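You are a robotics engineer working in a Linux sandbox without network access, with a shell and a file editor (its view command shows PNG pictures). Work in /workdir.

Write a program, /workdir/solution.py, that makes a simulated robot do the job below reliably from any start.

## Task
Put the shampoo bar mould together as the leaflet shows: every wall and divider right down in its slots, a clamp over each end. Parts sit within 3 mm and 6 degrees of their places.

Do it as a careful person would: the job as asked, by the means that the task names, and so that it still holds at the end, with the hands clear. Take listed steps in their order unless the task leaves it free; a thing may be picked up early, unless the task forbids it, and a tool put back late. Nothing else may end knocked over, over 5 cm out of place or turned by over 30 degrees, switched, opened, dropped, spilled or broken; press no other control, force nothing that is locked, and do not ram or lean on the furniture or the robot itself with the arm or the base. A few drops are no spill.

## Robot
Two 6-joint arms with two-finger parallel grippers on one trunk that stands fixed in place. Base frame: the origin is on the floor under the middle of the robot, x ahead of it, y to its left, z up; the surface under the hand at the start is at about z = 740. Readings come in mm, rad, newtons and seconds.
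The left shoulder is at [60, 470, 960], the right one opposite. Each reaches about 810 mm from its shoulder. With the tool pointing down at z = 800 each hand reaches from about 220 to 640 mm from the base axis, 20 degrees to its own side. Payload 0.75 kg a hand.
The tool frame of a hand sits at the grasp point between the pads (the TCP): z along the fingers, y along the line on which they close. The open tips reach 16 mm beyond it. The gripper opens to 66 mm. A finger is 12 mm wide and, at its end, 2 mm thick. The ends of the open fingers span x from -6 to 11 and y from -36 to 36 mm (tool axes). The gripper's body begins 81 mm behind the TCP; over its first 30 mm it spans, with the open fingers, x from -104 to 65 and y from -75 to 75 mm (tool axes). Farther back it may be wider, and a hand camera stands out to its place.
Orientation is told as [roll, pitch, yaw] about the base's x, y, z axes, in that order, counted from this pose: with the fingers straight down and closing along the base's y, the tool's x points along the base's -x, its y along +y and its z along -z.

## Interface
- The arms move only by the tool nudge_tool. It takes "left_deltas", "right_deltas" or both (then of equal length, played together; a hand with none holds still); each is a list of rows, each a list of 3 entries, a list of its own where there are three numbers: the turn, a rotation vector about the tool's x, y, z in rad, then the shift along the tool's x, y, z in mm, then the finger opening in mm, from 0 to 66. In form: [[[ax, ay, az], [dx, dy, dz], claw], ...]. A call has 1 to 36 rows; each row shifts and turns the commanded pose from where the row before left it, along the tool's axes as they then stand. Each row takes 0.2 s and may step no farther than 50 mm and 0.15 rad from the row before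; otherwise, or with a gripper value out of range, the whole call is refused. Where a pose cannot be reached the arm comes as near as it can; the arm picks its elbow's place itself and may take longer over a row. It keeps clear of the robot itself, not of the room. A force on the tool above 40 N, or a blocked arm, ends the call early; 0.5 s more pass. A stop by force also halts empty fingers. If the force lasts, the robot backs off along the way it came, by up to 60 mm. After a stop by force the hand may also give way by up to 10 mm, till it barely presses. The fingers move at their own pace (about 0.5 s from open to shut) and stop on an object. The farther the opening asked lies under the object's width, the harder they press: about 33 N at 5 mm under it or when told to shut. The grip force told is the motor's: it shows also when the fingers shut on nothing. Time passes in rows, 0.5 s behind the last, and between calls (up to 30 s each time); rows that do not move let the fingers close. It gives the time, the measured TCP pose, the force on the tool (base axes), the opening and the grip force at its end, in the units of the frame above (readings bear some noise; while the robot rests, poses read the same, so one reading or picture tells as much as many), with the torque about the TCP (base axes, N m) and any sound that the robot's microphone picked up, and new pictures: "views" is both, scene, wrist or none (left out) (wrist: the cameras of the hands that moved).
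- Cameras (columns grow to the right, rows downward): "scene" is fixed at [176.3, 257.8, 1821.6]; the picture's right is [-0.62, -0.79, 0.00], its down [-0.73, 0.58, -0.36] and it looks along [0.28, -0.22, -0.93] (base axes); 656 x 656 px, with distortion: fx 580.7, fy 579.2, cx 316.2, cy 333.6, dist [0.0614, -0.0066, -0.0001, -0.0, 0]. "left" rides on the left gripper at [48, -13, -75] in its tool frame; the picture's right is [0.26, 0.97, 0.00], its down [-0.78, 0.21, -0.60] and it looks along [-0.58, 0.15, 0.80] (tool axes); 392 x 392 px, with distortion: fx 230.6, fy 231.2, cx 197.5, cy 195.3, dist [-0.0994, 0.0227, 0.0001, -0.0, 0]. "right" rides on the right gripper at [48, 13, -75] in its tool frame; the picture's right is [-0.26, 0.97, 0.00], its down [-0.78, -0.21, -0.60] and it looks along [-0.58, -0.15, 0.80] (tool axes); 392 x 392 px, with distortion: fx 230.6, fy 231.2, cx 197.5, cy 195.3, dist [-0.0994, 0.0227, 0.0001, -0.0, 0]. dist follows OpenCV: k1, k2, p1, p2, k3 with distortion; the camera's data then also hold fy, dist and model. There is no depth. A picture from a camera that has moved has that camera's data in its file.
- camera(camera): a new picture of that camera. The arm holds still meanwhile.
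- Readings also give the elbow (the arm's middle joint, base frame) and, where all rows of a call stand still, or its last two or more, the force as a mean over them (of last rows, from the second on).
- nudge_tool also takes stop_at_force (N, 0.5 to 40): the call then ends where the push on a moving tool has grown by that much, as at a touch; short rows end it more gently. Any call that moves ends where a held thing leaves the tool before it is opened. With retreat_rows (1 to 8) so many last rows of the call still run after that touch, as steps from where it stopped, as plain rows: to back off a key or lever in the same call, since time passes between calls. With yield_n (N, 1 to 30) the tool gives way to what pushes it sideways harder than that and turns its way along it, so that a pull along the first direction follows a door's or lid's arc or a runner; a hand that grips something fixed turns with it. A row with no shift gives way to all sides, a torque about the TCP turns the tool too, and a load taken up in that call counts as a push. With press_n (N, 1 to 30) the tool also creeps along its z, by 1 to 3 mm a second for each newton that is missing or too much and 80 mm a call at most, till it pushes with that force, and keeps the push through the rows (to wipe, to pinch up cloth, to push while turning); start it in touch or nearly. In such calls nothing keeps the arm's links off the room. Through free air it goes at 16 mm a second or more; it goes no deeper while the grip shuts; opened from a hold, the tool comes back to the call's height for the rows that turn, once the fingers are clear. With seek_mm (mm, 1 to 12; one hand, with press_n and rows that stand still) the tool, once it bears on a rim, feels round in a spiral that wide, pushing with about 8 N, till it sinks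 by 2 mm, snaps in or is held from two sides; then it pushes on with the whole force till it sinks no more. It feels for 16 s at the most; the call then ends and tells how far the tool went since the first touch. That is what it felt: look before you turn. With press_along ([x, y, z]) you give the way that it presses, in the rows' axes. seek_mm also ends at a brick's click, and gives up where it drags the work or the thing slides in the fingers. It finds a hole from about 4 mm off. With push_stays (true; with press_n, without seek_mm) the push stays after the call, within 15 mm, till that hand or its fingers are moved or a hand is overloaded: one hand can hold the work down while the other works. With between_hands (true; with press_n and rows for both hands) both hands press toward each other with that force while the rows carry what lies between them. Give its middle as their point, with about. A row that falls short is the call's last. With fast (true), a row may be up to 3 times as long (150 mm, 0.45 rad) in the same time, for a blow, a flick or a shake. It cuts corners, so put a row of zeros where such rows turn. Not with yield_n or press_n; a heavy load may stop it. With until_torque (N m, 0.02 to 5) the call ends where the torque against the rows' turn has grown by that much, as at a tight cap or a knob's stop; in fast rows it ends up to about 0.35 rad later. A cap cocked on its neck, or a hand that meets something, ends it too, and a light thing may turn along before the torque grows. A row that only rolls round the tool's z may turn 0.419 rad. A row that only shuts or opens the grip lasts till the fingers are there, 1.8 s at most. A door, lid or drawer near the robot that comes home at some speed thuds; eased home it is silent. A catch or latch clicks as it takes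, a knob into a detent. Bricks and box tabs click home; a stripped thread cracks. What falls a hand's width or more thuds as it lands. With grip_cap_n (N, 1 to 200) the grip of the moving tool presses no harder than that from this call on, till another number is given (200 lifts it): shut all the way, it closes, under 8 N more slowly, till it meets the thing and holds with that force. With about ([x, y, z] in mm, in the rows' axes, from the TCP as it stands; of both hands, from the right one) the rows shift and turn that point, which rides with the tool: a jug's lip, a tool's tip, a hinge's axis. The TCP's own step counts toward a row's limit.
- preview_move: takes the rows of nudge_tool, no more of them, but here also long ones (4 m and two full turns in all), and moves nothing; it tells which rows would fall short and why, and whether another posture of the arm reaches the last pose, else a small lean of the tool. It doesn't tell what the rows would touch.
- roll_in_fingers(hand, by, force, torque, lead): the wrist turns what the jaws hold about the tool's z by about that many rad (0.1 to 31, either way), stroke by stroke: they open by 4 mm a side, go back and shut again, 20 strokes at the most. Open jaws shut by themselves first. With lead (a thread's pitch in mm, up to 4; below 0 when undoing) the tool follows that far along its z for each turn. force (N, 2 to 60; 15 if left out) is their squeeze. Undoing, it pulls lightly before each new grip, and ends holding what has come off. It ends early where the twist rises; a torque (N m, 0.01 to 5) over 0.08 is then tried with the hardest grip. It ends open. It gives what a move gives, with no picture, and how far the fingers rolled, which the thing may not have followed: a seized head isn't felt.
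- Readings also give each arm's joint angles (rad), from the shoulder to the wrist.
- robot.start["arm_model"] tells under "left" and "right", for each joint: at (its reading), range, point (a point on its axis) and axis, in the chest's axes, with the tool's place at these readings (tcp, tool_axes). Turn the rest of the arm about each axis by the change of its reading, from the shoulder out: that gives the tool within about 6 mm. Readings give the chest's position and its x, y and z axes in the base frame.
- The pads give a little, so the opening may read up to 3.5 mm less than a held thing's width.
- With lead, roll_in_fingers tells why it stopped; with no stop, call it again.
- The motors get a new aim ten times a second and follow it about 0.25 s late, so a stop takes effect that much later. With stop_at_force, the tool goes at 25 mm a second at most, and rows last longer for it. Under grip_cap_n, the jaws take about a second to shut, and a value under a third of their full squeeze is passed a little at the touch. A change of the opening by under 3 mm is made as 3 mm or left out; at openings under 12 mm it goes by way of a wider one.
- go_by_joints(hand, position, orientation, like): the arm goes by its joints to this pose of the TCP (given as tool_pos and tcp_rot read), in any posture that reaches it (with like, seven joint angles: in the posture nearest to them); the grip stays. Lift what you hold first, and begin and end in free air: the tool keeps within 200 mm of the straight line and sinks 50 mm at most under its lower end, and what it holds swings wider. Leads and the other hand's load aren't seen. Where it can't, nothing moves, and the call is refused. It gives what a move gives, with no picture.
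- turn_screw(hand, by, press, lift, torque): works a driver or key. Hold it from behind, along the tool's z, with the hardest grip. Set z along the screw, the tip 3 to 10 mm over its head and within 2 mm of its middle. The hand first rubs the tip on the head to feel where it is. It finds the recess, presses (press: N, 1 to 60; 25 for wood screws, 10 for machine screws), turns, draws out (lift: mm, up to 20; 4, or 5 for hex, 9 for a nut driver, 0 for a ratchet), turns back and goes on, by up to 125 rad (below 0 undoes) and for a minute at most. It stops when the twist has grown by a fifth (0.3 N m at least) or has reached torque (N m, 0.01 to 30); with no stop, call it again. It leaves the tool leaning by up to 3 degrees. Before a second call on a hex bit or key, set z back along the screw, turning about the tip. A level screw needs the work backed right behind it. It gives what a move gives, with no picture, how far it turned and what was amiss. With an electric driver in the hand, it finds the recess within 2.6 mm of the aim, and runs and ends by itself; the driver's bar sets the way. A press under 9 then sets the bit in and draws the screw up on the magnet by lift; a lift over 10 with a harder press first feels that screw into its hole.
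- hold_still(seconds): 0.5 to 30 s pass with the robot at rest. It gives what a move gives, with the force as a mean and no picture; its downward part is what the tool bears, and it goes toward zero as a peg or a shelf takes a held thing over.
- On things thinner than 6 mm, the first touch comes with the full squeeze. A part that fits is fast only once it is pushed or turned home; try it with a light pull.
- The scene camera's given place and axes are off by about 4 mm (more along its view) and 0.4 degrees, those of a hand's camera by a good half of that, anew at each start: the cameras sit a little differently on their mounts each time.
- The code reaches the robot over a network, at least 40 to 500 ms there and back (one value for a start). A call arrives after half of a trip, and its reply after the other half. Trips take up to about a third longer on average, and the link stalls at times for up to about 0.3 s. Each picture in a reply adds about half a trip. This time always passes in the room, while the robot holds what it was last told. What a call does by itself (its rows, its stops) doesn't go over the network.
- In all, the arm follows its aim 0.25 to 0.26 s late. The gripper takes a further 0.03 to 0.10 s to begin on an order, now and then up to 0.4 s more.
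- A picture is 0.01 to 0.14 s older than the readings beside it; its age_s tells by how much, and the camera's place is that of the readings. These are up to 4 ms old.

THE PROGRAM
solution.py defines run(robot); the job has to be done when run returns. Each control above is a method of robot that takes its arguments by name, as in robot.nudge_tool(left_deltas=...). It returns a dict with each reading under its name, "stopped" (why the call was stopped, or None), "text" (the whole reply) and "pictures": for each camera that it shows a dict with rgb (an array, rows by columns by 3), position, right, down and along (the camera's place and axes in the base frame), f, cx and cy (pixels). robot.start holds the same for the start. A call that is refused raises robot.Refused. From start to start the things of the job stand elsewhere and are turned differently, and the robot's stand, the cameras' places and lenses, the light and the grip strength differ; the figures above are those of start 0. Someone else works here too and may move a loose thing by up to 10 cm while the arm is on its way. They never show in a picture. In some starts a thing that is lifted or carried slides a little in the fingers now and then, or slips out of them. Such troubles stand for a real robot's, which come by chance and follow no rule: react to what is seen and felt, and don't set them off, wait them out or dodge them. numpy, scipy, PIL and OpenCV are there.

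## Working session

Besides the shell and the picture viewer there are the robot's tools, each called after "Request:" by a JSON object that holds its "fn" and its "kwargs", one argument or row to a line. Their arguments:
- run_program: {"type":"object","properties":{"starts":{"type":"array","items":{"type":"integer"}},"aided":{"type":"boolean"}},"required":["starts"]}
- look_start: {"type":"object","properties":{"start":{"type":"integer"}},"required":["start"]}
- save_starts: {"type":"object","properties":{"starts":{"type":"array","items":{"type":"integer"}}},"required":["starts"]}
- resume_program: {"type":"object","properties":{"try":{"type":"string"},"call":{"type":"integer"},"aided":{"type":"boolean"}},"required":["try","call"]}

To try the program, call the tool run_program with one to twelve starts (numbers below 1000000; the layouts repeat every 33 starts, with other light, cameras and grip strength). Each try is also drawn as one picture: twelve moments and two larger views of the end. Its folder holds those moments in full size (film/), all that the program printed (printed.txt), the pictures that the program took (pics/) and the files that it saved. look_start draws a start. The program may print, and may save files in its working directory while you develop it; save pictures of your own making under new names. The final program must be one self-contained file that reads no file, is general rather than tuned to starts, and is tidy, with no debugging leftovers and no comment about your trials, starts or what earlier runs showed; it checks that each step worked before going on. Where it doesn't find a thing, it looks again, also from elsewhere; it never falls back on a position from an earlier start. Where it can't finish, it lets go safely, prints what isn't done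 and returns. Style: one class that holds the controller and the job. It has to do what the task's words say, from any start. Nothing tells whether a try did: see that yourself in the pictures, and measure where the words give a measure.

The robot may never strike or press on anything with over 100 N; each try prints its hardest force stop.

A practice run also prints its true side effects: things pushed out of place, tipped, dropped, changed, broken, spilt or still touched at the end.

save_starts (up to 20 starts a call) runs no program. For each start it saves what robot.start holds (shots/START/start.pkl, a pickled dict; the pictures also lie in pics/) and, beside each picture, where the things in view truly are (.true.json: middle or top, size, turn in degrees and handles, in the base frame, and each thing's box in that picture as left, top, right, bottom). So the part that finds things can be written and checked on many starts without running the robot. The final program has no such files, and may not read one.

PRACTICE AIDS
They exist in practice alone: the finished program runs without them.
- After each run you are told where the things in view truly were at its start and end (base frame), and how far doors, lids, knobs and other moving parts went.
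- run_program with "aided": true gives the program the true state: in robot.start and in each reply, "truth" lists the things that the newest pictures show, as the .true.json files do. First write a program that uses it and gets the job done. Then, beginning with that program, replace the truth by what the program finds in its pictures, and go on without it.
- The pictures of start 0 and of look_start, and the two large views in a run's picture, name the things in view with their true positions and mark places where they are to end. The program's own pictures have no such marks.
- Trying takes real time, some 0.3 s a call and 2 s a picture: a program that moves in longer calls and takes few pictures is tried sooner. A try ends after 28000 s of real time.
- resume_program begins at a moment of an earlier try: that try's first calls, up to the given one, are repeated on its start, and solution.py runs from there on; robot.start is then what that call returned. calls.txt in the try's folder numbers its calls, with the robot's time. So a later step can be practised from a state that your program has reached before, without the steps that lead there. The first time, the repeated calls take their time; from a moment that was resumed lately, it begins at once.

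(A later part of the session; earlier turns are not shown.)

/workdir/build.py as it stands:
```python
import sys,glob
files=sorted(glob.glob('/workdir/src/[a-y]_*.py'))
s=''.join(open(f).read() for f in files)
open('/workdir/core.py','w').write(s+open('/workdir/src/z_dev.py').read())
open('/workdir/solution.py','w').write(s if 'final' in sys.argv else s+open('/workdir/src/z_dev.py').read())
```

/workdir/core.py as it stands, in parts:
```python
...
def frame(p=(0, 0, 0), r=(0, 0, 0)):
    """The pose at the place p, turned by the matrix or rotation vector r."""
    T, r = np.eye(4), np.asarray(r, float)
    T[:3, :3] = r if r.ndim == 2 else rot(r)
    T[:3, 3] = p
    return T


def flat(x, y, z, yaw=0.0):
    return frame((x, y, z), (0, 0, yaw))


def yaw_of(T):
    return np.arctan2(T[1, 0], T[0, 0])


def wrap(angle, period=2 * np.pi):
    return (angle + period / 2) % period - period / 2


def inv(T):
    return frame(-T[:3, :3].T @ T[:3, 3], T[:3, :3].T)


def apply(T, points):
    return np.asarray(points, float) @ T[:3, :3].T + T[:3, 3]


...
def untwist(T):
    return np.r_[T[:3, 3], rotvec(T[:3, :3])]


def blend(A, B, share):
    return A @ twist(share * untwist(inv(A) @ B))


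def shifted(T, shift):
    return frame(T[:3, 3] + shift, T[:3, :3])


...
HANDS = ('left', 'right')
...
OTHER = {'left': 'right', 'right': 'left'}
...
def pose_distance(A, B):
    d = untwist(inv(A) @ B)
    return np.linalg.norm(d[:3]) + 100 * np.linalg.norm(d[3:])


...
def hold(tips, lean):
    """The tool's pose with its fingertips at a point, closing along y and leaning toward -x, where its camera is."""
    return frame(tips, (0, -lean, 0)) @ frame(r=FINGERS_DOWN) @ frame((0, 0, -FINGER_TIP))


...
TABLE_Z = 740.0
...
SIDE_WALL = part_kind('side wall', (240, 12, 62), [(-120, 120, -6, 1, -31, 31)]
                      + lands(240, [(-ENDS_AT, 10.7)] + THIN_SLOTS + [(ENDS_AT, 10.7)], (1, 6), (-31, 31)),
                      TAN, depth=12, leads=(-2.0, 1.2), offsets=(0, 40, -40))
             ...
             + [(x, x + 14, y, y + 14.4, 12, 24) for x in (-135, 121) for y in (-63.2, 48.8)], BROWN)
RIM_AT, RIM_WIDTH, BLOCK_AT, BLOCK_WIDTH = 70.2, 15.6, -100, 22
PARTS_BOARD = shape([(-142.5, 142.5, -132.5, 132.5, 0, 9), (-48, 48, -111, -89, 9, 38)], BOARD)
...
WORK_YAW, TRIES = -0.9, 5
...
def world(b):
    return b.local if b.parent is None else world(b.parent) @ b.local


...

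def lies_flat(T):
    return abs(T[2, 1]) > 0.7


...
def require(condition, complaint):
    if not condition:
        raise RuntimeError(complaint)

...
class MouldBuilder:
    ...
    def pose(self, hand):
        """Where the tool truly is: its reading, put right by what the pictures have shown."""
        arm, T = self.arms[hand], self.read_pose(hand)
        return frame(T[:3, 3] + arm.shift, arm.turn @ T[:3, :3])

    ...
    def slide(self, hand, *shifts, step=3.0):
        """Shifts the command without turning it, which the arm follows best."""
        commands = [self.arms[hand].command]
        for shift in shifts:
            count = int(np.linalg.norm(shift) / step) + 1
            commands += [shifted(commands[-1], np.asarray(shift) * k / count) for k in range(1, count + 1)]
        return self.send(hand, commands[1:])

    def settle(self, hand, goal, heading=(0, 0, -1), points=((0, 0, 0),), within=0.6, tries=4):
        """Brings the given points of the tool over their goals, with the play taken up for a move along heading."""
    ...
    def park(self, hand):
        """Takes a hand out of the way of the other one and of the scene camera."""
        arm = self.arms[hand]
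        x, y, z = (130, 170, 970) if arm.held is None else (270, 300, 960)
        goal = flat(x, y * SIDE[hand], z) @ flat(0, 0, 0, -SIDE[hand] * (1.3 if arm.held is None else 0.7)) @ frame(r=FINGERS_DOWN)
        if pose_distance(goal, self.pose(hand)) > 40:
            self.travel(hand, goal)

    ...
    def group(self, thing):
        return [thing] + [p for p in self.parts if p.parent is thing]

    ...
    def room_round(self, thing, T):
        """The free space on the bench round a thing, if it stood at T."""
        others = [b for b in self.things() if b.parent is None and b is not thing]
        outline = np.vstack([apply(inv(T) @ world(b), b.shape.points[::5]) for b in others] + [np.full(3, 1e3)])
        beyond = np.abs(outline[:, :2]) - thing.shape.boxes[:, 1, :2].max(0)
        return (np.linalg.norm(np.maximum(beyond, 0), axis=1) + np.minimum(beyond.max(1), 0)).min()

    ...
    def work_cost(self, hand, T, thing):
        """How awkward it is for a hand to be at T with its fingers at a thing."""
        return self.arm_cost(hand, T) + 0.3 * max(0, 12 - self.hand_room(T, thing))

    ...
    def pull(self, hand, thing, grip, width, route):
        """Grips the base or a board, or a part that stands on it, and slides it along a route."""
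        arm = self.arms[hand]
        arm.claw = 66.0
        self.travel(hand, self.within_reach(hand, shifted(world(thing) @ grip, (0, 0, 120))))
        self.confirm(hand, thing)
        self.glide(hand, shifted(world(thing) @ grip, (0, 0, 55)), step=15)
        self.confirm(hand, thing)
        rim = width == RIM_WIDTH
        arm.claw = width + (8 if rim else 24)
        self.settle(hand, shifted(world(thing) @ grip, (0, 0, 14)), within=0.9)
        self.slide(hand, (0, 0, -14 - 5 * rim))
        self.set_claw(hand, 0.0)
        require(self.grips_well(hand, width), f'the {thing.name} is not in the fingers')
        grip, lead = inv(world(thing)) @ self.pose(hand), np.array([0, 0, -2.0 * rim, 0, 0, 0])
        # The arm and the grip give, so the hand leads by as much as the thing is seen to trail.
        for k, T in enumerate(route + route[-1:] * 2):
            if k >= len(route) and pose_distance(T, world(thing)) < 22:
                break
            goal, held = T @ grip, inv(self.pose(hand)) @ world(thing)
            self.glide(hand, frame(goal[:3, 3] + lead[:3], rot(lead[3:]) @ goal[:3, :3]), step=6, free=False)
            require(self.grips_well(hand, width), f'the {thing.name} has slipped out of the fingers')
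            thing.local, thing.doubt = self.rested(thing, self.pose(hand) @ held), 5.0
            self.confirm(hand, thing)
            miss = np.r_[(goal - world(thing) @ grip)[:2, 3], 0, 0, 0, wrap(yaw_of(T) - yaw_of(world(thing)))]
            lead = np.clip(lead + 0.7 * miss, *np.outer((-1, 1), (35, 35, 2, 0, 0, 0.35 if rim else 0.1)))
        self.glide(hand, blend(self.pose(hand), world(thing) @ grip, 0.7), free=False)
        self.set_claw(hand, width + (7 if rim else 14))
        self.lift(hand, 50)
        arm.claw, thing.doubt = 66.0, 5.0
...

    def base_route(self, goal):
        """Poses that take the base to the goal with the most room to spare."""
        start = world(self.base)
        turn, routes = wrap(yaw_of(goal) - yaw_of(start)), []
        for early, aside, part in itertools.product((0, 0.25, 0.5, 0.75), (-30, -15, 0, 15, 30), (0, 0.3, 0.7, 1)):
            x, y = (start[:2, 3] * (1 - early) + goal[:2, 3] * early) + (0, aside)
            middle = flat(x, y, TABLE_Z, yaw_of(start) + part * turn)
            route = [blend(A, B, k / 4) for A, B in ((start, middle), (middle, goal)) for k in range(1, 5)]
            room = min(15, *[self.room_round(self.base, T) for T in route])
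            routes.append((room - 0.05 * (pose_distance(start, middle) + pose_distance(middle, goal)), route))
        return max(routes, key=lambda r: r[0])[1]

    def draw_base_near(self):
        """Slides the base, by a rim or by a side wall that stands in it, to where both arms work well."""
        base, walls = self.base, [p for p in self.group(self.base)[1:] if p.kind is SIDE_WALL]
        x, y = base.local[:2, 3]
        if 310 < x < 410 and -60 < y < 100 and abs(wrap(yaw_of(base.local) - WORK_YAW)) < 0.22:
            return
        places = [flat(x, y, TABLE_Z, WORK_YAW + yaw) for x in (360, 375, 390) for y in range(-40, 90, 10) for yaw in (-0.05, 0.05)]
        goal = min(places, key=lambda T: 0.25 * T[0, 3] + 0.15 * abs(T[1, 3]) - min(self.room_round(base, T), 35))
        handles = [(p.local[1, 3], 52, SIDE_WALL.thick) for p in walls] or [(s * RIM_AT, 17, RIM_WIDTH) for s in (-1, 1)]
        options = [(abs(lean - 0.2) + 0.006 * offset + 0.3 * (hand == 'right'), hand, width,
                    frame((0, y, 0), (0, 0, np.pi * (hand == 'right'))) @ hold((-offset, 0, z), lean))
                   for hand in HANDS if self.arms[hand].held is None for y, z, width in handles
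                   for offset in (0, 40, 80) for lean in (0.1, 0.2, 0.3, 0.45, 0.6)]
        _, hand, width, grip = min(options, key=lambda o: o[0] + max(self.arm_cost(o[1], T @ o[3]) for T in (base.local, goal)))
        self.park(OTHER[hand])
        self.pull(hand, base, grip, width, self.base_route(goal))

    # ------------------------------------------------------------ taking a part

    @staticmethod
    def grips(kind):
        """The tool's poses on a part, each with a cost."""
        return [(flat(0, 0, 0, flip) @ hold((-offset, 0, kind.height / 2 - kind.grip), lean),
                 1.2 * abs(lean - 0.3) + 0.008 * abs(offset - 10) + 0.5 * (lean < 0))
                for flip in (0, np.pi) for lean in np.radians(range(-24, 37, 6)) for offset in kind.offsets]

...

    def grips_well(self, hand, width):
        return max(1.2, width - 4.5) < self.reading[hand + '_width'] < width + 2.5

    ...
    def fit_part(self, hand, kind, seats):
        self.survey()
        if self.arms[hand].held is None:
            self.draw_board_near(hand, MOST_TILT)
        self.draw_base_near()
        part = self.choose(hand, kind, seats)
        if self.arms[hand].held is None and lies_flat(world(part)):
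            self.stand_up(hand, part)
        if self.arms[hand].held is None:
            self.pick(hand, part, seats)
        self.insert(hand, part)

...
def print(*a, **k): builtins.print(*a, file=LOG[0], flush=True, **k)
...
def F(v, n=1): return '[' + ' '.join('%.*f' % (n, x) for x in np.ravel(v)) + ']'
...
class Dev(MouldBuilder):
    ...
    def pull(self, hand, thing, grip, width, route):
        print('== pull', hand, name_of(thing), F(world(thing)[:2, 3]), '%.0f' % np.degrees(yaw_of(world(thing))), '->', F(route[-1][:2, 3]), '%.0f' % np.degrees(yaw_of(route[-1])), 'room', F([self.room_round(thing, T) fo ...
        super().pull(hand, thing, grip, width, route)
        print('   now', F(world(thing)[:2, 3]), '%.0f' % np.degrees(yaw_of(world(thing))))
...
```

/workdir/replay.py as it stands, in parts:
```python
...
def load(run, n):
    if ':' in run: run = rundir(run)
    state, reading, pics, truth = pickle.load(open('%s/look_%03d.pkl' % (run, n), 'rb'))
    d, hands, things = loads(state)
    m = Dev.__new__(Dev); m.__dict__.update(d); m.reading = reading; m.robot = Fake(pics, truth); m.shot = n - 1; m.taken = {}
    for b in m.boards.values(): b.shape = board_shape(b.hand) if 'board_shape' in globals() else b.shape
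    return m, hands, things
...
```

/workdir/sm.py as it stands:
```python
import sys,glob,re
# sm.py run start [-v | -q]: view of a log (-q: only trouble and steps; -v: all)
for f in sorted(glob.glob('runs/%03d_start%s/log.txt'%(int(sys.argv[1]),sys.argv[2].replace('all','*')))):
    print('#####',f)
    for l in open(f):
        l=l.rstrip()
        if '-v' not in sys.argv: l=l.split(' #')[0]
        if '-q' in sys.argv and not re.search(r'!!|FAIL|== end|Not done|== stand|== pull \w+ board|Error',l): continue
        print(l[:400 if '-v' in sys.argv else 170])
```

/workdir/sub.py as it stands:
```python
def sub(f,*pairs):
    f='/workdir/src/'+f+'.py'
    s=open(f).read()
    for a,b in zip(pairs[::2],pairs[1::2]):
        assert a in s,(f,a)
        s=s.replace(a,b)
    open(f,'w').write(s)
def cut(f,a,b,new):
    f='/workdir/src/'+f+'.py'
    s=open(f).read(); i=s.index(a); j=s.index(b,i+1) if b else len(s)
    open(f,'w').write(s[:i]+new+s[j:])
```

```bash
cd /workdir && cat > p6.py <<'EOF'
from sub import *
sub('g_job', """        arm.claw = width + (8 if rim else 24)
        self.settle(hand, shifted(world(thing) @ grip, (0, 0, 14)), within=0.9)
        self.slide(hand, (0, 0, -14 - 5 * rim))
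""", """        arm.claw = width + (16 if rim else 24)
        for aside in (0, 3, -3):
            self.settle(hand, shifted(world(thing) @ grip @ frame((0, aside, 0)), (0, 0, 14)), within=0.9)
            self.slide(hand, (0, 0, -14 - 5 * rim))
            if (self.pose(hand) - world(thing) @ grip)[2, 3] < 4.5:
                break
""", "require(self.grips_well(hand, width), f'the {thing.name} has slipped", "require(self.grips_well(hand, width, 12), f'the {thing.name} has slipped",
"""    def grips_well(self, hand, width):
        return max(1.2, width - 4.5) < self.reading[hand + '_width'] < width + 2.5""",
"""    def grips_well(self, hand, width, spare=2.5):
        return max(1.2, width - 4.5) < self.reading[hand + '_width'] < width + spare""")
cut('g_job', "    def draw_base_near(self):", "    # ------------------------------------------------------------ taking a part", '''    def draw_base_near(self):
        """Slides the base, by a rim or by a side wall that stands in it, toward where both arms work well."""
        base, walls = self.base, [p for p in self.group(self.base)[1:] if p.kind is SIDE_WALL]
        x, y = base.local[:2, 3]
        if 310 < x < 410 and -60 < y < 100 and abs(wrap(yaw_of(base.local) - WORK_YAW)) < 0.22:
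            return
        places = [flat(x, y, TABLE_Z, WORK_YAW + yaw) for x in (360, 375, 390) for y in range(-40, 90, 10) for yaw in (-0.05, 0.05)]
        goal = min(places, key=lambda T: 0.25 * T[0, 3] + 0.15 * abs(T[1, 3]) - min(self.room_round(base, T), 35))
        route, options = self.base_route(goal), []
        handles = [(p.local[1, 3], 52, SIDE_WALL.thick) for p in walls] or [(s * RIM_AT, 17, RIM_WIDTH) for s in (-1, 1)]
        for hand, (y, z, width), flip, offset, lean in itertools.product(HANDS, handles, (0, np.pi), (0, 40, 80), (0.1, 0.2, 0.3, 0.45, 0.6)):
            grip = flat(0, y, 0, flip) @ hold((-offset, 0, z), lean)
            costs = list(itertools.takewhile(lambda c: c < 4, (self.work_cost(hand, T @ grip, base) for T in [base.local] + route)))
            if len(costs) > 1 and self.arms[hand].held is None:
                cost = max(costs) - 0.6 * len(costs) + abs(lean - 0.2) + 0.006 * offset + 0.3 * (hand == 'right')
                options.append((cost, hand, grip, width, route[:len(costs) - 1]))
        require(options, 'the base is out of reach')
        _, hand, *way = min(options, key=lambda o: o[0])
        self.park(OTHER[hand])
        self.pull(hand, base, *way)

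''')
sub('g_job', """        self.draw_base_near()
""", """        for _ in range(2):
            self.draw_base_near()
""")
sub('c_parts', "RIM_AT, RIM_WIDTH, BLOCK_AT, BLOCK_WIDTH = 70.2, 15.6, -100, 22", "# The fingers go down a little outside a rim's middle, which brings the inner one into the middle of the groove.\nRIM_AT, RIM_WIDTH, BLOCK_AT, BLOCK_WIDTH = 72.5, 15.6, -100, 22")
EOF
python p6.py && python build.py && cat > t12.py <<'EOF'
from replay import *
import time
for run,n in (('22:117',10),('22:110',12),('22:104',12),('22:116',14),('22:109',18)):
    m,h,t=load(run,n)
    m.park=lambda h:None
    m.pull=lambda hand,base,grip,width,route: print(run,F(base.local[:2,3]),'%.0f'%np.degrees(yaw_of(base.local)),hand,F(apply(grip,(0,0,16))),F(grip[:3,2],2),len(route),F(route[-1][:2,3]))
    t=time.time(); m.draw_base_near(); print(time.time()-t)
EOF
python t12.py; python sm.py 22 104 | sed -n 11,45p | cut -c1-140
```

```text
22:117 [517.9 -45.9] 28 right [0.0 -72.5 17.0] [0.30 0.00 -0.96] 8 [360.0 0.0]
0.271420955657959
22:110 [481.6 -7.0] -20 left [0.0 72.5 17.0] [0.30 0.00 -0.96] 8 [360.0 -0.0]
0.30258607864379883
22:104 [592.1 71.5] -87 left [0.0 -72.5 17.0] [0.20 0.00 -0.98] 8 [360.0 70.0]
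0.22460031509399414
22:116 [496.6 -30.4] -97 left [0.0 -72.5 17.0] [0.20 0.00 -0.98] 8 [360.0 -0.0]
0.30879640579223633
22:109 [519.1 122.1] -7 left [0.0 72.5 17.0] [0.20 0.00 -0.98] 8 [360.0 70.0]
0.26327967643737793
    C10 left clamp [0.61 0.56] abs [72.1 -14.1 -7.0] dyaw -64 tilt 0 lying
    L11 board 0.90 abs [2.2 -4.0] yaw -91 true -90
    C12 left clamp [0.79 0.51] abs [4.2 -3.0 0.0] dyaw -1 tilt 0
    C13 scene clamp [0.74 0.60] abs [-0.1 -2.3 0.0] dyaw -1 tilt 0
    L14 board 0.90 abs [2.5 -4.3] yaw -90 true -90
    C15 right clamp [0.82 0.55] abs [2.2 -2.8 0.0] dyaw 0 tilt 0
== pull left base [592.1 71.5] -87 -> [360.0 70.0] -54 room [21 22 20 18 23 15 33 39]
    L16 base 0.85 abs [1.4 -1.8] yaw -87 true -87
    L17 base 0.65 abs [1.4 -2.0] yaw -87 true -87
    L18 base 0.81 abs [2.3 -6.3] yaw -86 true -86
    L19 base 0.78 abs [3.5 -9.5] yaw -86 true -85
    L20 base 0.79 abs [3.2 -12.4] yaw -85 true -85
    L21 base 0.81 abs [1.5 -8.8] yaw -86 true -87
    L22 base 0.80 abs [1.4 -13.8] yaw -84 true -84
    L23 base 0.66 abs [3.2 -7.1] yaw -80 true -80
  !! SETBACK the base has slipped out of the fingers t 99.6 L 23 l w 21.2 z 781 r w 65.9 z 969
    C24 scene base [0.95 0.62] abs [1.7 -3.9] yaw -77 true -77
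== pull left base [371.7 56.1] -77 -> [360.0 70.0] -54 room [26 26 26 26 29 35 38 39]
    L25 base 0.85 abs [-1.2 0.7] yaw -77 true -77
    L26 base 0.65 abs [-1.2 0.7] yaw -77 true -77
    L27 base 0.84 abs [1.0 -3.8] yaw -76 true -77
    L28 base 0.83 abs [1.4 -5.4] yaw -76 true -77
    L29 base 0.83 abs [1.8 -6.5] yaw -76 true -77
    L30 base 0.83 abs [1.9 -6.8] yaw -76 true -77
    L31 base 0.84 abs [2.3 -6.9] yaw -77 true -77
    L32 base 0.81 abs [1.2 -1.6] yaw -77 true -77
  !! SETBACK the base has slipped out of the fingers t 139.0 L 32 l w 21.2 z 777 r w 65.9 z 968
    C33 scene base [0.95 0.67] abs [1.4 -3.7] yaw -77 true -77
== pull left base [372.4 54.3] -77 -> [360.0 70.0] -54 room [24 24 24 24 30 34 37 39]
    L34 base 0.93 abs [0.5 -0.5] yaw -77 true -77
    L35 base 0.62 abs [0.5 -0.5] yaw -77 true -77
    L36 base 0.83 abs [4.1 -9.3] yaw -77 true -77
    L37 base 0.82 abs [4.4 -10.0] yaw -77 true -77
    L38 base 0.84 abs [3.4 -7.7] yaw -77 true -77
    L39 base 0.84 abs [2.9 -6.8] yaw -77 true -77
```

```bash
cd /workdir && cat > p7.py <<'EOF'
from sub import *
cut('g_job', "    def base_route(self, goal):", "    # ------------------------------------------------------------ taking a part", '''    def base_routes(self):
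        """Ways of the base to where both arms work well, each with a cost for its length and for lack of room."""
        start = world(self.base)
        goals = [flat(x, y, TABLE_Z, WORK_YAW + yaw) for x in (345, 365, 385) for y in range(-40, 90, 15) for yaw in (-0.05, 0.05)]
        costs = [0.15 * T[0, 3] + 0.15 * abs(T[1, 3]) - min(self.room_round(self.base, T), 35) for T in goals]
        for k, early, aside, part in itertools.product(np.argsort(costs)[:14], (0, 0.3, 0.6), (-30, 0, 30), (0, 0.3, 0.6, 1)):
            x, y = (start[:2, 3] * (1 - early) + goals[k][:2, 3] * early) + (0, aside)
            middle = flat(x, y, TABLE_Z, yaw_of(start) + part * wrap(yaw_of(goals[k]) - yaw_of(start)))
            route = [blend(A, B, k / 4) for A, B in ((start, middle), (middle, goals[k])) for k in range(1, 5)]
            room = min(15, *[self.room_round(self.base, T) for T in route])
            yield costs[k] - room + 0.05 * (pose_distance(start, middle) + pose_distance(middle, goals[k])), route

    def base_grips(self):
        """The grips that a free hand can take on a side wall in the base, or else on a rim, each with a cost."""
        walls = [(p.local[1, 3], 52, SIDE_WALL.thick) for p in self.group(self.base)[1:] if p.kind is SIDE_WALL]
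        for hand, (y, z, width), flip, x, lean in itertools.product(
                HANDS, walls or [(s * RIM_AT, 17, RIM_WIDTH) for s in (-1, 1)], (0, np.pi), (-80, -40, 0, 40, 80), (0.15, 0.3, 0.45, 0.6)):
            grip = flat(x, y, 0, flip) @ hold((0, 0, z), lean)
            cost = self.work_cost(hand, world(self.base) @ grip, self.base)
            if cost < 4 and self.arms[hand].held is None:
                yield NS(cost=cost + abs(lean - 0.2) + 0.3 * (hand == 'right'), hand=hand, grip=grip, width=width)

    def draw_base_near(self):
        """Slides the base toward where both arms work well, by a grip that makes it turn as it should of itself."""
        base, start = self.base, world(self.base)
        if 310 < start[0, 3] < 410 and -60 < start[1, 3] < 100 and abs(wrap(yaw_of(start) - WORK_YAW)) < 0.22:
            return
        grips, pairs, options = list(self.base_grips()), [], []
        require(grips, 'the base is out of reach')
        for cost, route in self.base_routes():
            twisting = drag_lever([start] + route, np.array([g.grip[:2, 3] for g in grips]))
            pairs += [(cost + 0.3 * max(0, lever - 25) + 8 * g.cost, g, route) for g, lever in zip(grips, twisting)]
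        for cost, g, route in sorted(pairs, key=lambda p: p[0])[:300]:
            strains = list(itertools.takewhile(lambda c: c < 4, (self.work_cost(g.hand, T @ g.grip, base) for T in route)))
            options.append((cost + 8 * max(strains, default=np.inf) - 5 * len(strains), g, route[:len(strains)]))
        _, g, route = min(options, key=lambda o: o[0])
        self.park(OTHER[g.hand])
        self.pull(g.hand, base, g.grip, g.width, route)

''')
sub('c_parts', '''def lies_flat(T):''', '''def drag_lever(poses, points):
    """The most torque, for each newton of friction, that it takes at each of these points to slide the base through the poses."""
    steps = np.array([untwist(inv(A) @ B)[[0, 1, 5]] * [1, 1, BASE_RADIUS] for A, B in zip(poses, poses[1:])])
    ahead, aside, round_ = (steps / (np.linalg.norm(steps, axis=1, keepdims=True) + 1)).T
    return np.abs(BASE_RADIUS * round_ - points[:, :1] * aside + points[:, 1:] * ahead).max(1)


def lies_flat(T):''', "# The fingers go down a little", "# How far from its middle the base's friction acts.\nBASE_RADIUS = 110\n# The fingers go down a little")
EOF
python p7.py && python build.py && cat > t12.py <<'EOF'
from replay import *
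import time
for run,n in (('22:117',10),('22:110',12),('22:104',16),('22:104',25),('22:116',14),('22:109',18),('22:106',10),('22:111',10),('22:112',12),('22:113',11)):
    m,h,t=load(run,n)
    m.park=lambda h:None
    m.pull=lambda hand,base,grip,width,route: print(run,F(base.local[:2,3],0),'%.0f'%np.degrees(yaw_of(base.local)),hand,F(apply(grip,(0,0,16)),0),F(grip[:3,2],2),len(route),F(route[3][:2,3],0),'%.0f'%np.degrees(yaw_of(route[3])),F(route[-1][:2,3],0),'lever',F(drag_lever([base.local]+route,grip[None,:2,3]),0),'room',F([m.room_round(base,T) for T in route],0),'%.1fs'%(time.time()-t))
    t=time.time(); m.draw_base_near()
EOF
python t12.py
```

```text
22:117 [518 -46] 28 right [0 -72 17] [0.30 0.00 -0.96] 8 [426 -54] -18 [365 -10] lever [25] room [44 70 57 32 31 32 35 38] 2.1s
22:110 [482 -7] -20 right [0 -72 17] [0.15 0.00 -0.99] 8 [441 -3] -29 [345 5] lever [22] room [59 58 57 57 59 60 57 69] 2.0s
22:104 [592 72] -87 left [-40 -72 17] [0.15 0.00 -0.99] 7 [518 70] -77 [388 66] lever [16] room [15 13 12 10 9 8 25] 2.0s
22:104 [372 56] -77 left [-80 72 17] [0.15 0.00 -0.99] 8 [356 61] -64 [345 65] lever [30] room [28 32 35 38 39 41 42 43] 2.0s
22:116 [497 -30] -97 right [-80 -72 17] [-0.43 0.00 -0.90] 8 [457 -24] -85 [365 -10] lever [44] room [17 22 28 29 26 22 27 48] 1.9s
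22:109 [519 122] -7 left [0 -72 17] [0.30 0.00 -0.96] 8 [427 97] -32 [365 80] lever [20] room [36 42 50 61 55 46 39 39] 2.0s
22:106 [516 47] 11 right [-40 -72 17] [0.30 0.00 -0.96] 7 [516 47] 11 [388 61] lever [11] room [56 56 56 56 74 48 30] 1.9s
22:111 [503 4] 29 right [0 -72 17] [0.43 0.00 -0.90] 7 [456 -21] 6 [373 10] lever [22] room [32 43 50 53 46 32 25] 2.1s
22:112 [524 26] 8 right [0 -72 17] [0.56 0.00 -0.83] 7 [470 19] -9 [376 9] lever [11] room [49 46 41 38 36 40 42] 2.1s
22:113 [546 -39] -17 right [0 -72 17] [0.15 0.00 -0.99] 8 [492 -26] -28 [365 5] lever [26] room [56 48 41 37 32 33 39 50] 2.0s
```

```bash
cd /workdir && python - <<'EOF'
from sub import *
sub('g_job', "route = [blend(A, B, k / 4) for A, B in ((start, middle), (middle, goals[k])) for k in range(1, 5)]", "route = [blend(A, B, n / 4) for A, B in ((start, middle), (middle, goals[k])) for n in range(1, 5)]",
"- 5 * len(strains)", "- 10 * len(strains)")
EOF
python build.py && python t12.py | cut -c1-120
```

```text
22:117 [518 -46] 28 right [0 -72 17] [0.30 0.00 -0.96] 8 [426 -54] -18 [365 -10] lever [25] room [44 70 57 32 31 32 35 3
22:110 [482 -7] -20 right [0 -72 17] [0.15 0.00 -0.99] 8 [441 -3] -29 [345 5] lever [22] room [59 58 57 57 59 60 57 69] 
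22:104 [592 72] -87 left [-40 -72 17] [0.15 0.00 -0.99] 7 [518 70] -77 [388 66] lever [16] room [15 13 12 10 9 8 25] 1.9
22:104 [372 56] -77 left [-80 72 17] [0.15 0.00 -0.99] 8 [356 61] -64 [345 65] lever [30] room [28 32 35 38 39 41 42 43]
22:116 [497 -30] -97 right [-80 -72 17] [-0.43 0.00 -0.90] 8 [457 -24] -85 [365 -10] lever [44] room [17 22 28 29 26 22 
22:109 [519 122] -7 left [0 -72 17] [0.30 0.00 -0.96] 8 [427 97] -32 [365 80] lever [20] room [36 42 50 61 55 46 39 39] 
22:106 [516 47] 11 right [-40 -72 17] [0.30 0.00 -0.96] 7 [516 47] 11 [388 61] lever [11] room [56 56 56 56 74 48 30] 1.
22:111 [503 4] 29 right [0 -72 17] [0.30 0.00 -0.96] 8 [462 -21] 4 [365 20] lever [34] room [33 44 51 54 40 26 19 36] 2.
22:112 [524 26] 8 right [0 -72 17] [0.43 0.00 -0.90] 8 [524 26] 8 [365 5] lever [21] room [39 39 39 39 40 32 36 45] 2.0s
22:113 [546 -39] -17 right [0 -72 17] [0.15 0.00 -0.99] 8 [492 -26] -28 [365 5] lever [26] room [56 48 41 37 32 33 39 50
```

Request:
{"fn": "run_program", "kwargs": {
  "starts": [120,121,122,123,124,125,126,127,128,129,130,131],
  "aided": true
}}

```text
start 120: the program ran to its end; ended at 1013 s after 500 calls; force stops 6, the hardest at 40 N; side effects: none; picture: runs/024_start120/film.png
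truly, at the start (base frame, mm): mould base middle [560.0, 18.0, 752.0], turned -88.0 degrees; mould side middle [523.0, 315.0, 780.0], turned -90.0 degrees; mould end middle [650.0, -211.0, 774.0], turned -89.0 degrees; mould clamp middle [374.0, -280.0, 767.0], turned -135.0 degrees; mould side middle [588.0, 315.0, 780.0], turned -90.0 degrees; mould end middle [652.0, -355.0, 774.0], turned -89.0 degrees; mould clamp middle [378.0, 354.0, 767.0], turned -1.0 degrees; long divider middle [658.0, 315.0, 774.0], turned -90.0 degrees; short divider middle [515.0, -213.0, 780.0], turned -89.0 degrees; short divider middle [518.0, -357.0, 780.0], turned -89.0 degrees; short divider middle [580.0, -212.0, 780.0], turned -89.0 degrees; short divider middle [582.0, -356.0, 780.0], turned -89.0 degrees; parts board middle [558.0, 315.0, 759.0], turned -90.0 degrees; parts board middle [551.0, -285.0, 759.0], turned -89.0 degrees
truly, at the end (base frame, mm): mould base middle [403.0, 12.0, 752.0], turned -59.0 degrees; mould side middle [451.0, 41.0, 783.0], turned 121.0 degrees; mould end middle [350.0, 103.0, 789.0], turned -149.0 degrees; mould clamp middle [458.0, -78.0, 810.0], turned -149.0 degrees; mould side middle [355.0, -16.0, 783.0], turned -59.0 degrees; mould clamp middle [350.0, 103.0, 810.0], turned 31.0 degrees; long divider middle [404.0, 13.0, 789.0], turned -59.0 degrees; short divider middle [435.0, -39.0, 795.0], turned 31.0 degrees; short divider middle [414.0, -4.0, 795.0], turned 31.0 degrees; short divider middle [394.0, 30.0, 795.0], turned -149.0 degrees; short divider middle [373.0, 64.0, 795.0], turned 31.0 degrees

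start 121: the program ran to its end; ended at 759 s after 430 calls; force stops 0; side effects: none; picture: runs/024_start121/film.png
truly, at the start (base frame, mm): mould base middle [522.0, -19.0, 752.0], turned -76.0 degrees; mould side middle [498.0, 302.0, 780.0], turned -89.0 degrees; mould end middle [655.0, -263.0, 774.0], turned -90.0 degrees; mould clamp middle [393.0, -307.0, 763.0], turned 83.0 degrees; mould side middle [563.0, 303.0, 780.0], turned -89.0 degrees; mould end middle [655.0, -407.0, 774.0], turned -90.0 degrees; mould clamp middle [390.0, 374.0, 767.0], turned 34.0 degrees; long divider middle [633.0, 305.0, 774.0], turned -89.0 degrees; short divider middle [520.0, -263.0, 780.0], turned -90.0 degrees; short divider middle [520.0, -407.0, 780.0], turned -90.0 degrees; short divider middle [585.0, -263.0, 780.0], turned -90.0 degrees; short divider middle [585.0, -407.0, 780.0], turned -90.0 degrees; parts board middle [533.0, 303.0, 759.0], turned -89.0 degrees; parts board middle [555.0, -335.0, 759.0], turned -90.0 degrees
truly, at the end (base frame, mm): mould base middle [331.0, -10.0, 752.0], turned -54.0 degrees; mould side middle [377.0, 23.0, 783.0], turned 126.0 degrees; mould end middle [271.0, 75.0, 789.0], turned -144.0 degrees; mould clamp middle [393.0, -94.0, 810.0], turned 36.0 degrees; mould side middle [287.0, -43.0, 783.0], turned -54.0 degrees; mould end middle [395.0, -95.0, 789.0], turned 36.0 degrees; mould clamp middle [270.0, 74.0, 810.0], turned 37.0 degrees; long divider middle [333.0, -10.0, 789.0], turned -54.0 degrees; short divider middle [368.0, -59.0, 795.0], turned 36.0 degrees; short divider middle [344.0, -26.0, 795.0], turned 36.0 degrees; short divider middle [321.0, 6.0, 795.0], turned 36.0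 degrees; short divider middle [297.0, 38.0, 795.0], turned 36.0 degrees

start 122: the program ran to its end; ended at 752 s after 453 calls; force stops 0; side effects: none; picture: runs/024_start122/film.png
truly, at the start (base frame, mm): mould base middle [528.0, -36.0, 752.0], turned -88.0 degrees; mould side middle [514.0, 273.0, 780.0], turned -86.0 degrees; mould end middle [653.0, -270.0, 774.0], turned -90.0 degrees; mould clamp middle [370.0, -350.0, 763.0], turned 66.0 degrees; mould side middle [579.0, 278.0, 780.0], turned -86.0 degrees; mould end middle [653.0, -414.0, 774.0], turned -90.0 degrees; mould clamp middle [377.0, 329.0, 767.0], turned 129.0 degrees; long divider middle [648.0, 284.0, 774.0], turned -86.0 degrees; short divider middle [518.0, -270.0, 780.0], turned -90.0 degrees; short divider middle [518.0, -414.0, 780.0], turned -90.0 degrees; short divider middle [583.0, -270.0, 780.0], turned -90.0 degrees; short divider middle [583.0, -414.0, 780.0], turned -90.0 degrees; parts board middle [553.0, -342.0, 759.0], turned -90.0 degrees; parts board middle [549.0, 276.0, 759.0], turned -86.0 degrees
truly, at the end (base frame, mm): mould base middle [350.0, -50.0, 752.0], turned -58.0 degrees; mould side middle [397.0, -20.0, 783.0], turned 122.0 degrees; mould end middle [294.0, 40.0, 789.0], turned -148.0 degrees; mould clamp middle [405.0, -138.0, 810.0], turned 32.0 degrees; mould side middle [302.0, -79.0, 783.0], turned -58.0 degrees; mould end middle [405.0, -138.0, 789.0], turned 32.0 degrees; mould clamp middle [295.0, 37.0, 810.0], turned 32.0 degrees; long divider middle [350.0, -49.0, 789.0], turned -58.0 degrees; short divider middle [381.0, -100.0, 795.0], turned 32.0 degrees; short divider middle [360.0, -66.0, 795.0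], turned 32.0 degrees; short divider middle [339.0, -32.0, 795.0], turned 32.0 degrees; short divider middle [318.0, 2.0, 795.0], turned 32.0 degrees

start 123: the program ran to its end; ended at 808 s after 474 calls; force stops 0; side effects: none; picture: runs/024_start123/film.png
truly, at the start (base frame, mm): mould base middle [563.0, 68.0, 752.0], turned -84.0 degrees; mould side middle [520.0, 375.0, 780.0], turned -90.0 degrees; mould end middle [649.0, -174.0, 774.0], turned -90.0 degrees; mould clamp middle [421.0, -208.0, 771.0], turned 37.0 degrees; mould side middle [585.0, 375.0, 780.0], turned -90.0 degrees; mould end middle [648.0, -318.0, 774.0], turned -90.0 degrees; mould clamp middle [427.0, 450.0, 767.0], turned -113.0 degrees; long divider middle [655.0, 375.0, 774.0], turned -90.0 degrees; short divider middle [514.0, -173.0, 780.0], turned -90.0 degrees; short divider middle [513.0, -317.0, 780.0], turned -90.0 degrees; short divider middle [579.0, -174.0, 780.0], turned -90.0 degrees; short divider middle [578.0, -318.0, 780.0], turned -90.0 degrees; parts board middle [548.0, -246.0, 759.0], turned -90.0 degrees; parts board middle [555.0, 375.0, 759.0], turned -90.0 degrees
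truly, at the end (base frame, mm): mould base middle [403.0, 70.0, 752.0], turned -60.0 degrees; mould side middle [452.0, 98.0, 783.0], turned 120.0 degrees; mould end middle [352.0, 161.0, 789.0], turned -150.0 degrees; mould clamp middle [456.0, -21.0, 810.0], turned 30.0 degrees; mould side middle [355.0, 42.0, 783.0], turned -60.0 degrees; mould clamp middle [351.0, 161.0, 810.0], turned -150.0 degrees; long divider middle [405.0, 69.0, 789.0], turned -60.0 degrees; short divider middle [434.0, 18.0, 795.0], turned 30.0 degrees; short divider middle [414.0, 52.0, 795.0], turned 30.0 degrees; short divider middle [394.0, 87.0, 795.0], turned -150.0 degrees; short divider middle [374.0, 122.0, 795.0], turned 30.0 degrees

start 124: the program ran to its end; ended at 825 s after 421 calls; force stops 0; side effects: none; picture: runs/024_start124/film.png
truly, at the start (base frame, mm): mould base middle [492.0, -56.0, 752.0], turned 9.0 degrees; mould side middle [507.0, 275.0, 780.0], turned -94.0 degrees; mould end middle [655.0, -263.0, 774.0], turned -90.0 degrees; mould clamp middle [440.0, -353.0, 774.0], turned -80.0 degrees; mould side middle [572.0, 270.0, 780.0], turned -94.0 degrees; mould end middle [655.0, -407.0, 774.0], turned -90.0 degrees; mould clamp middle [434.0, 344.0, 767.0], turned -133.0 degrees; long divider middle [642.0, 265.0, 774.0], turned -94.0 degrees; short divider middle [520.0, -263.0, 780.0], turned -90.0 degrees; short divider middle [520.0, -407.0, 780.0], turned -90.0 degrees; short divider middle [585.0, -263.0, 780.0], turned -90.0 degrees; short divider middle [585.0, -407.0, 780.0], turned -90.0 degrees; parts board middle [555.0, -335.0, 759.0], turned -90.0 degrees; parts board middle [542.0, 273.0, 759.0], turned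 -94.0 degrees; teal t-shirt middle [556.0, -618.0, 776.0], its own corners (two of the hem, then the upper outer ends) [[569.0, -700.0, 746.0], [552.0, -631.0, 745.0], [660.0, -571.0, 745.0], [481.0, -675.0, 745.0]], the middle of its top edge [581.0, -540.0, 750.0], 19% lying open
truly, at the end (base frame, mm): mould base middle [346.0, 3.0, 752.0], turned -49.0 degrees; mould side middle [388.0, 40.0, 783.0], turned 131.0 degrees; mould end middle [277.0, 82.0, 789.0], turned -139.0 degrees; mould clamp middle [415.0, -76.0, 810.0], turned -140.0 degrees; mould side middle [303.0, -34.0, 783.0], turned -49.0 degrees; mould end middle [415.0, -75.0, 789.0], turned 41.0 degrees; mould clamp middle [277.0, 81.0, 810.0], turned -139.0 degrees; long divider middle [346.0, 4.0, 789.0], turned -49.0 degrees; short divider middle [386.0, -42.0, 795.0], turned 41.0 degrees; short divider middle [359.0, -11.0, 795.0], turned 41.0 degrees; short divider middle [333.0, 19.0, 795.0], turned -139.0 degrees; short divider middle [306.0, 49.0, 795.0], turned 41.0 degrees

start 125: the program ran to its end; ended at 766 s after 476 calls; force stops 2, the hardest at 40 N; side effects: none; picture: runs/024_start125/film.png
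truly, at the start (base frame, mm): mould base middle [517.0, 31.0, 752.0], turned -7.0 degrees; mould side middle [515.0, 370.0, 780.0], turned -86.0 degrees; mould end middle [659.0, -177.0, 774.0], turned -90.0 degrees; mould clamp middle [364.0, -214.0, 763.0], turned -64.0 degrees; mould side middle [580.0, 375.0, 780.0], turned -86.0 degrees; mould end middle [660.0, -321.0, 774.0], turned -90.0 degrees; mould clamp middle [365.0, 415.0, 763.0], turned -89.0 degrees; long divider middle [650.0, 379.0, 774.0], turned -86.0 degrees; short divider middle [524.0, -178.0, 780.0], turned -90.0 degrees; short divider middle [525.0, -322.0, 780.0], turned -90.0 degrees; short divider middle [589.0, -177.0, 780.0], turned -90.0 degrees; short divider middle [590.0, -321.0, 780.0], turned -90.0 degrees; parts board middle [560.0, -250.0, 759.0], turned -90.0 degrees; parts board middle [550.0, 373.0, 759.0], turned -86.0 degrees
truly, at the end (base frame, mm): mould base middle [337.0, 36.0, 752.0], turned -46.0 degrees; mould side middle [378.0, 74.0, 783.0], turned 134.0 degrees; mould end middle [264.0, 111.0, 789.0], turned -136.0 degrees; mould clamp middle [410.0, -40.0, 810.0], turned -137.0 degrees; mould side middle [297.0, -3.0, 783.0], turned -46.0 degrees; mould end middle [411.0, -40.0, 789.0], turned 44.0 degrees; mould clamp middle [264.0, 112.0, 810.0], turned 44.0 degrees; long divider middle [338.0, 35.0, 789.0], turned -46.0 degrees; short divider middle [379.0, -8.0, 795.0], turned 44.0 degrees; short divider middle [352.0, 21.0, 795.0], turned 44.0 degrees; short divider middle [324.0, 50.0, 795.0], turned -136.0 degrees; short divider middle [296.0, 78.0, 795.0], turned 44.0 degrees

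start 126: the program ran to its end; ended at 1021 s after 510 calls; force stops 0; side effects: none; picture: runs/024_start126/film.png
truly, at the start (base frame, mm): mould base middle [478.0, 60.0, 752.0], turned -173.0 degrees; mould side middle [489.0, 382.0, 780.0], turned -90.0 degrees; mould end middle [658.0, -191.0, 774.0], turned -93.0 degrees; mould clamp middle [455.0, -254.0, 774.0], turned -93.0 degrees; mould side middle [554.0, 382.0, 780.0], turned -90.0 degrees; mould end middle [651.0, -335.0, 774.0], turned -93.0 degrees; mould clamp middle [379.0, 467.0, 767.0], turned 179.0 degrees; long divider middle [624.0, 381.0, 774.0], turned -90.0 degrees; short divider middle [523.0, -185.0, 780.0], turned -93.0 degrees; short divider middle [516.0, -329.0, 780.0], turned -93.0 degrees; short divider middle [588.0, -188.0, 780.0], turned -93.0 degrees; short divider middle [581.0, -332.0, 780.0], turned -93.0 degrees; parts board middle [555.0, -259.0, 759.0], turned -93.0 degrees; parts board middle [524.0, 382.0, 759.0], turned -90.0 degrees
truly, at the end (base frame, mm): mould base middle [347.0, 50.0, 752.0], turned 132.0 degrees; mould side middle [389.0, 87.0, 783.0], turned 132.0 degrees; mould end middle [276.0, 128.0, 789.0], turned -138.0 degrees; mould clamp middle [417.0, -27.0, 810.0], turned -138.0 degrees; mould side middle [306.0, 13.0, 783.0], turned -48.0 degrees; mould end middle [418.0, -28.0, 789.0], turned 42.0 degrees; mould clamp middle [276.0, 128.0, 810.0], turned -138.0 degrees; long divider middle [348.0, 50.0, 789.0], turned -48.0 degrees; short divider middle [388.0, 5.0, 795.0], turned 42.0 degrees; short divider middle [361.0, 35.0, 795.0], turned 42.0 degrees; short divider middle [334.0, 64.0, 795.0], turned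 -138.0 degrees; short divider middle [307.0, 94.0, 795.0], turned 42.0 degrees

start 127: the program ran to its end; ended at 866 s after 447 calls; force stops 0; side effects: none; picture: runs/024_start127/film.png
truly, at the start (base frame, mm): mould base middle [565.0, 70.0, 752.0], turned -90.0 degrees; mould side middle [514.0, 374.0, 780.0], turned -90.0 degrees; mould end middle [655.0, -163.0, 774.0], turned -90.0 degrees; mould clamp middle [414.0, -269.0, 771.0], turned -5.0 degrees; mould side middle [579.0, 374.0, 780.0], turned -90.0 degrees; mould end middle [655.0, -307.0, 774.0], turned -90.0 degrees; mould clamp middle [419.0, 418.0, 772.0], turned 88.0 degrees; long divider middle [649.0, 375.0, 774.0], turned -90.0 degrees; short divider middle [520.0, -163.0, 780.0], turned -90.0 degrees; short divider middle [520.0, -307.0, 780.0], turned -90.0 degrees; short divider middle [585.0, -163.0, 780.0], turned -90.0 degrees; short divider middle [585.0, -307.0, 780.0], turned -90.0 degrees; parts board middle [555.0, -235.0, 759.0], turned -90.0 degrees; parts board middle [549.0, 374.0, 759.0], turned -90.0 degrees
truly, at the end (base frame, mm): mould base middle [396.0, 50.0, 752.0], turned -64.0 degrees; mould side middle [447.0, 74.0, 783.0], turned 116.0 degrees; mould end middle [351.0, 144.0, 789.0], turned -154.0 degrees; mould clamp middle [443.0, -44.0, 810.0], turned -154.0 degrees; mould side middle [346.0, 25.0, 783.0], turned -64.0 degrees; mould end middle [443.0, -44.0, 789.0], turned 26.0 degrees; mould clamp middle [350.0, 144.0, 810.0], turned 26.0 degrees; long divider middle [397.0, 50.0, 789.0], turned -64.0 degrees; short divider middle [423.0, -4.0, 795.0], turned -154.0 degrees; short divider middle [405.0, 32.0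, 795.0], turned 26.0 degrees; short divider middle [388.0, 68.0, 795.0], turned -154.0 degrees; short divider middle [370.0, 103.0, 795.0], turned 26.0 degrees

start 128: the program ran to its end; ended at 702 s after 413 calls; force stops 0; side effects: none; picture: runs/024_start128/film.png
truly, at the start (base frame, mm): mould base middle [528.0, -29.0, 752.0], turned -12.0 degrees; mould side middle [514.0, 267.0, 780.0], turned -89.0 degrees; mould end middle [655.0, -263.0, 774.0], turned -90.0 degrees; mould clamp middle [367.0, -340.0, 767.0], turned 16.0 degrees; mould side middle [579.0, 267.0, 780.0], turned -89.0 degrees; mould end middle [655.0, -407.0, 774.0], turned -90.0 degrees; mould clamp middle [441.0, 317.0, 774.0], turned 119.0 degrees; long divider middle [649.0, 268.0, 774.0], turned -89.0 degrees; short divider middle [520.0, -263.0, 780.0], turned -90.0 degrees; short divider middle [520.0, -407.0, 780.0], turned -90.0 degrees; short divider middle [585.0, -263.0, 780.0], turned -90.0 degrees; short divider middle [585.0, -407.0, 780.0], turned -90.0 degrees; parts board middle [555.0, -335.0, 759.0], turned -90.0 degrees; teal t-shirt middle [556.0, -618.0, 776.0], its own corners (two of the hem, then the upper outer ends) [[569.0, -700.0, 746.0], [552.0, -631.0, 745.0], [660.0, -571.0, 745.0], [481.0, -675.0, 745.0]], the middle of its top edge [581.0, -540.0, 750.0], 19% lying open; laundry tub middle [565.0, -626.0, 782.0], turned -90.0 degrees
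truly, at the end (base frame, mm): mould base middle [351.0, 2.0, 752.0], turned -49.0 degrees; mould side middle [393.0, 38.0, 783.0], turned 131.0 degrees; mould end middle [282.0, 80.0, 789.0], turned -139.0 degrees; mould clamp middle [420.0, -77.0, 810.0], turned 41.0 degrees; mould side middle [309.0, -35.0, 783.0], turned -49.0 degrees; mould end middle [421.0, -77.0, 789.0], turned 41.0 degrees; mould clamp middle [281.0, 81.0, 810.0], turned 42.0 degrees; long divider middle [352.0, 1.0, 789.0], turned -49.0 degrees; short divider middle [391.0, -44.0, 795.0], turned 41.0 degrees; short divider middle [365.0, -14.0, 795.0], turned 41.0 degrees; short divider middle [339.0, 16.0, 795.0], turned 41.0 degrees; short divider middle [312.0, 46.0, 795.0], turned 41.0 degrees

start 129: the program ran to its end; ended at 980 s after 544 calls; force stops 2, the hardest at 40 N; side effects: none; picture: runs/024_start129/film.png
truly, at the start (base frame, mm): mould base middle [503.0, -24.0, 752.0], turned 162.0 degrees; mould side middle [509.0, 265.0, 780.0], turned -96.0 degrees; mould end middle [651.0, -269.0, 774.0], turned -90.0 degrees; mould clamp middle [427.0, -379.0, 772.0], turned -34.0 degrees; mould side middle [574.0, 259.0, 780.0], turned -96.0 degrees; mould end middle [650.0, -413.0, 774.0], turned -90.0 degrees; mould clamp middle [416.0, 354.0, 767.0], turned -10.0 degrees; long divider middle [644.0, 252.0, 774.0], turned -96.0 degrees; short divider middle [516.0, -268.0, 780.0], turned -90.0 degrees; short divider middle [515.0, -412.0, 780.0], turned -90.0 degrees; short divider middle [581.0, -268.0, 780.0], turned -90.0 degrees; short divider middle [580.0, -412.0, 780.0], turned -90.0 degrees; parts board middle [544.0, 262.0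, 759.0], turned -96.0 degrees; parts board middle [550.0, -340.0, 759.0], turned -90.0 degrees
truly, at the end (base frame, mm): mould base middle [340.0, -3.0, 752.0], turned 132.0 degrees; mould side middle [382.0, 35.0, 783.0], turned 132.0 degrees; mould end middle [270.0, 76.0, 789.0], turned -139.0 degrees; mould clamp middle [410.0, -81.0, 810.0], turned -138.0 degrees; mould side middle [298.0, -40.0, 783.0], turned -48.0 degrees; mould end middle [411.0, -80.0, 789.0], turned 42.0 degrees; mould clamp middle [271.0, 75.0, 810.0], turned -139.0 degrees; long divider middle [340.0, -2.0, 789.0], turned -48.0 degrees; short divider middle [380.0, -47.0, 795.0], turned 42.0 degrees; short divider middle [354.0, -17.0, 795.0], turned 42.0 degrees; short divider middle [327.0, 13.0, 795.0], turned 42.0 degrees; short divider middle [300.0, 43.0, 795.0], turned 42.0 degrees

start 130: the program ran to its end; ended at 911 s after 522 calls; force stops 0; side effects: none; picture: runs/024_start130/film.png
truly, at the start (base frame, mm): mould base middle [560.0, -26.0, 752.0], turned -92.0 degrees; mould side middle [506.0, 286.0, 780.0], turned -96.0 degrees; mould end middle [657.0, -270.0, 774.0], turned -91.0 degrees; mould clamp middle [432.0, -335.0, 772.0], turned 148.0 degrees; mould side middle [570.0, 279.0, 780.0], turned -96.0 degrees; mould end middle [655.0, -414.0, 774.0], turned -91.0 degrees; mould clamp middle [420.0, 384.0, 763.0], turned -121.0 degrees; long divider middle [640.0, 272.0, 774.0], turned -96.0 degrees; short divider middle [522.0, -268.0, 780.0], turned -91.0 degrees; short divider middle [520.0, -412.0, 780.0], turned -91.0 degrees; short divider middle [587.0, -269.0, 780.0], turned -91.0 degrees; short divider middle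 [585.0, -413.0, 780.0], turned -91.0 degrees; parts board middle [556.0, -341.0, 759.0], turned -91.0 degrees; teal t-shirt middle [556.0, -618.0, 776.0], its own corners (two of the hem, then the upper outer ends) [[569.0, -700.0, 746.0], [552.0, -631.0, 745.0], [660.0, -571.0, 745.0], [481.0, -675.0, 745.0]], the middle of its top edge [581.0, -540.0, 750.0], 19% lying open; laundry tub middle [565.0, -626.0, 782.0], turned -90.0 degrees
truly, at the end (base frame, mm): mould base middle [349.0, -36.0, 752.0], turned -54.0 degrees; mould side middle [394.0, -3.0, 783.0], turned 126.0 degrees; mould end middle [287.0, 48.0, 789.0], turned -144.0 degrees; mould clamp middle [411.0, -120.0, 810.0], turned 36.0 degrees; mould side middle [304.0, -69.0, 783.0], turned -54.0 degrees; mould end middle [411.0, -121.0, 789.0], turned 36.0 degrees; mould clamp middle [286.0, 49.0, 810.0], turned -143.0 degrees; long divider middle [349.0, -37.0, 789.0], turned -54.0 degrees; short divider middle [385.0, -85.0, 795.0], turned 36.0 degrees; short divider middle [361.0, -53.0, 795.0], turned 36.0 degrees; short divider middle [337.0, -20.0, 795.0], turned 36.0 degrees; short divider middle [314.0, 12.0, 795.0], turned 36.0 degrees

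start 131: the program ran to its end; ended at 661 s after 435 calls; force stops 0; side effects: none; picture: runs/024_start131/film.png
truly, at the start (base frame, mm): mould base middle [523.0, 38.0, 752.0], turned -23.0 degrees; mould side middle [524.0, 340.0, 780.0], turned -91.0 degrees; mould end middle [655.0, -213.0, 774.0], turned -90.0 degrees; mould clamp middle [357.0, -258.0, 763.0], turned -69.0 degrees; mould side middle [589.0, 340.0, 780.0], turned -91.0 degrees; mould end middle [655.0, -357.0, 774.0], turned -90.0 degrees; mould clamp middle [390.0, 336.0, 767.0], turned -141.0 degrees; long divider middle [659.0, 339.0, 774.0], turned -91.0 degrees; short divider middle [520.0, -213.0, 780.0], turned -90.0 degrees; short divider middle [520.0, -357.0, 780.0], turned -90.0 degrees; short divider middle [585.0, -213.0, 780.0], turned -90.0 degrees; short divider middle [585.0, -357.0, 780.0], turned -90.0 degrees; parts board middle [555.0, -285.0, 759.0], turned -90.0 degrees
truly, at the end (base frame, mm): mould base middle [400.0, 11.0, 752.0], turned -42.0 degrees; mould side middle [437.0, 54.0, 783.0], turned 139.0 degrees; mould clamp middle [478.0, -58.0, 810.0], turned -131.0 degrees; mould side middle [362.0, -30.0, 783.0], turned -41.0 degrees; mould end middle [479.0, -57.0, 789.0], turned 48.0 degrees; mould clamp middle [321.0, 80.0, 810.0], turned -131.0 degrees; long divider middle [401.0, 12.0, 789.0], turned -41.0 degrees; short divider middle [445.0, -28.0, 795.0], turned 48.0 degrees; short divider middle [415.0, -2.0, 795.0], turned 48.0 degrees; short divider middle [385.0, 25.0, 795.0], turned -132.0 degrees; short divider middle [355.0, 51.0, 795.0], turned 48.0 degrees
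```

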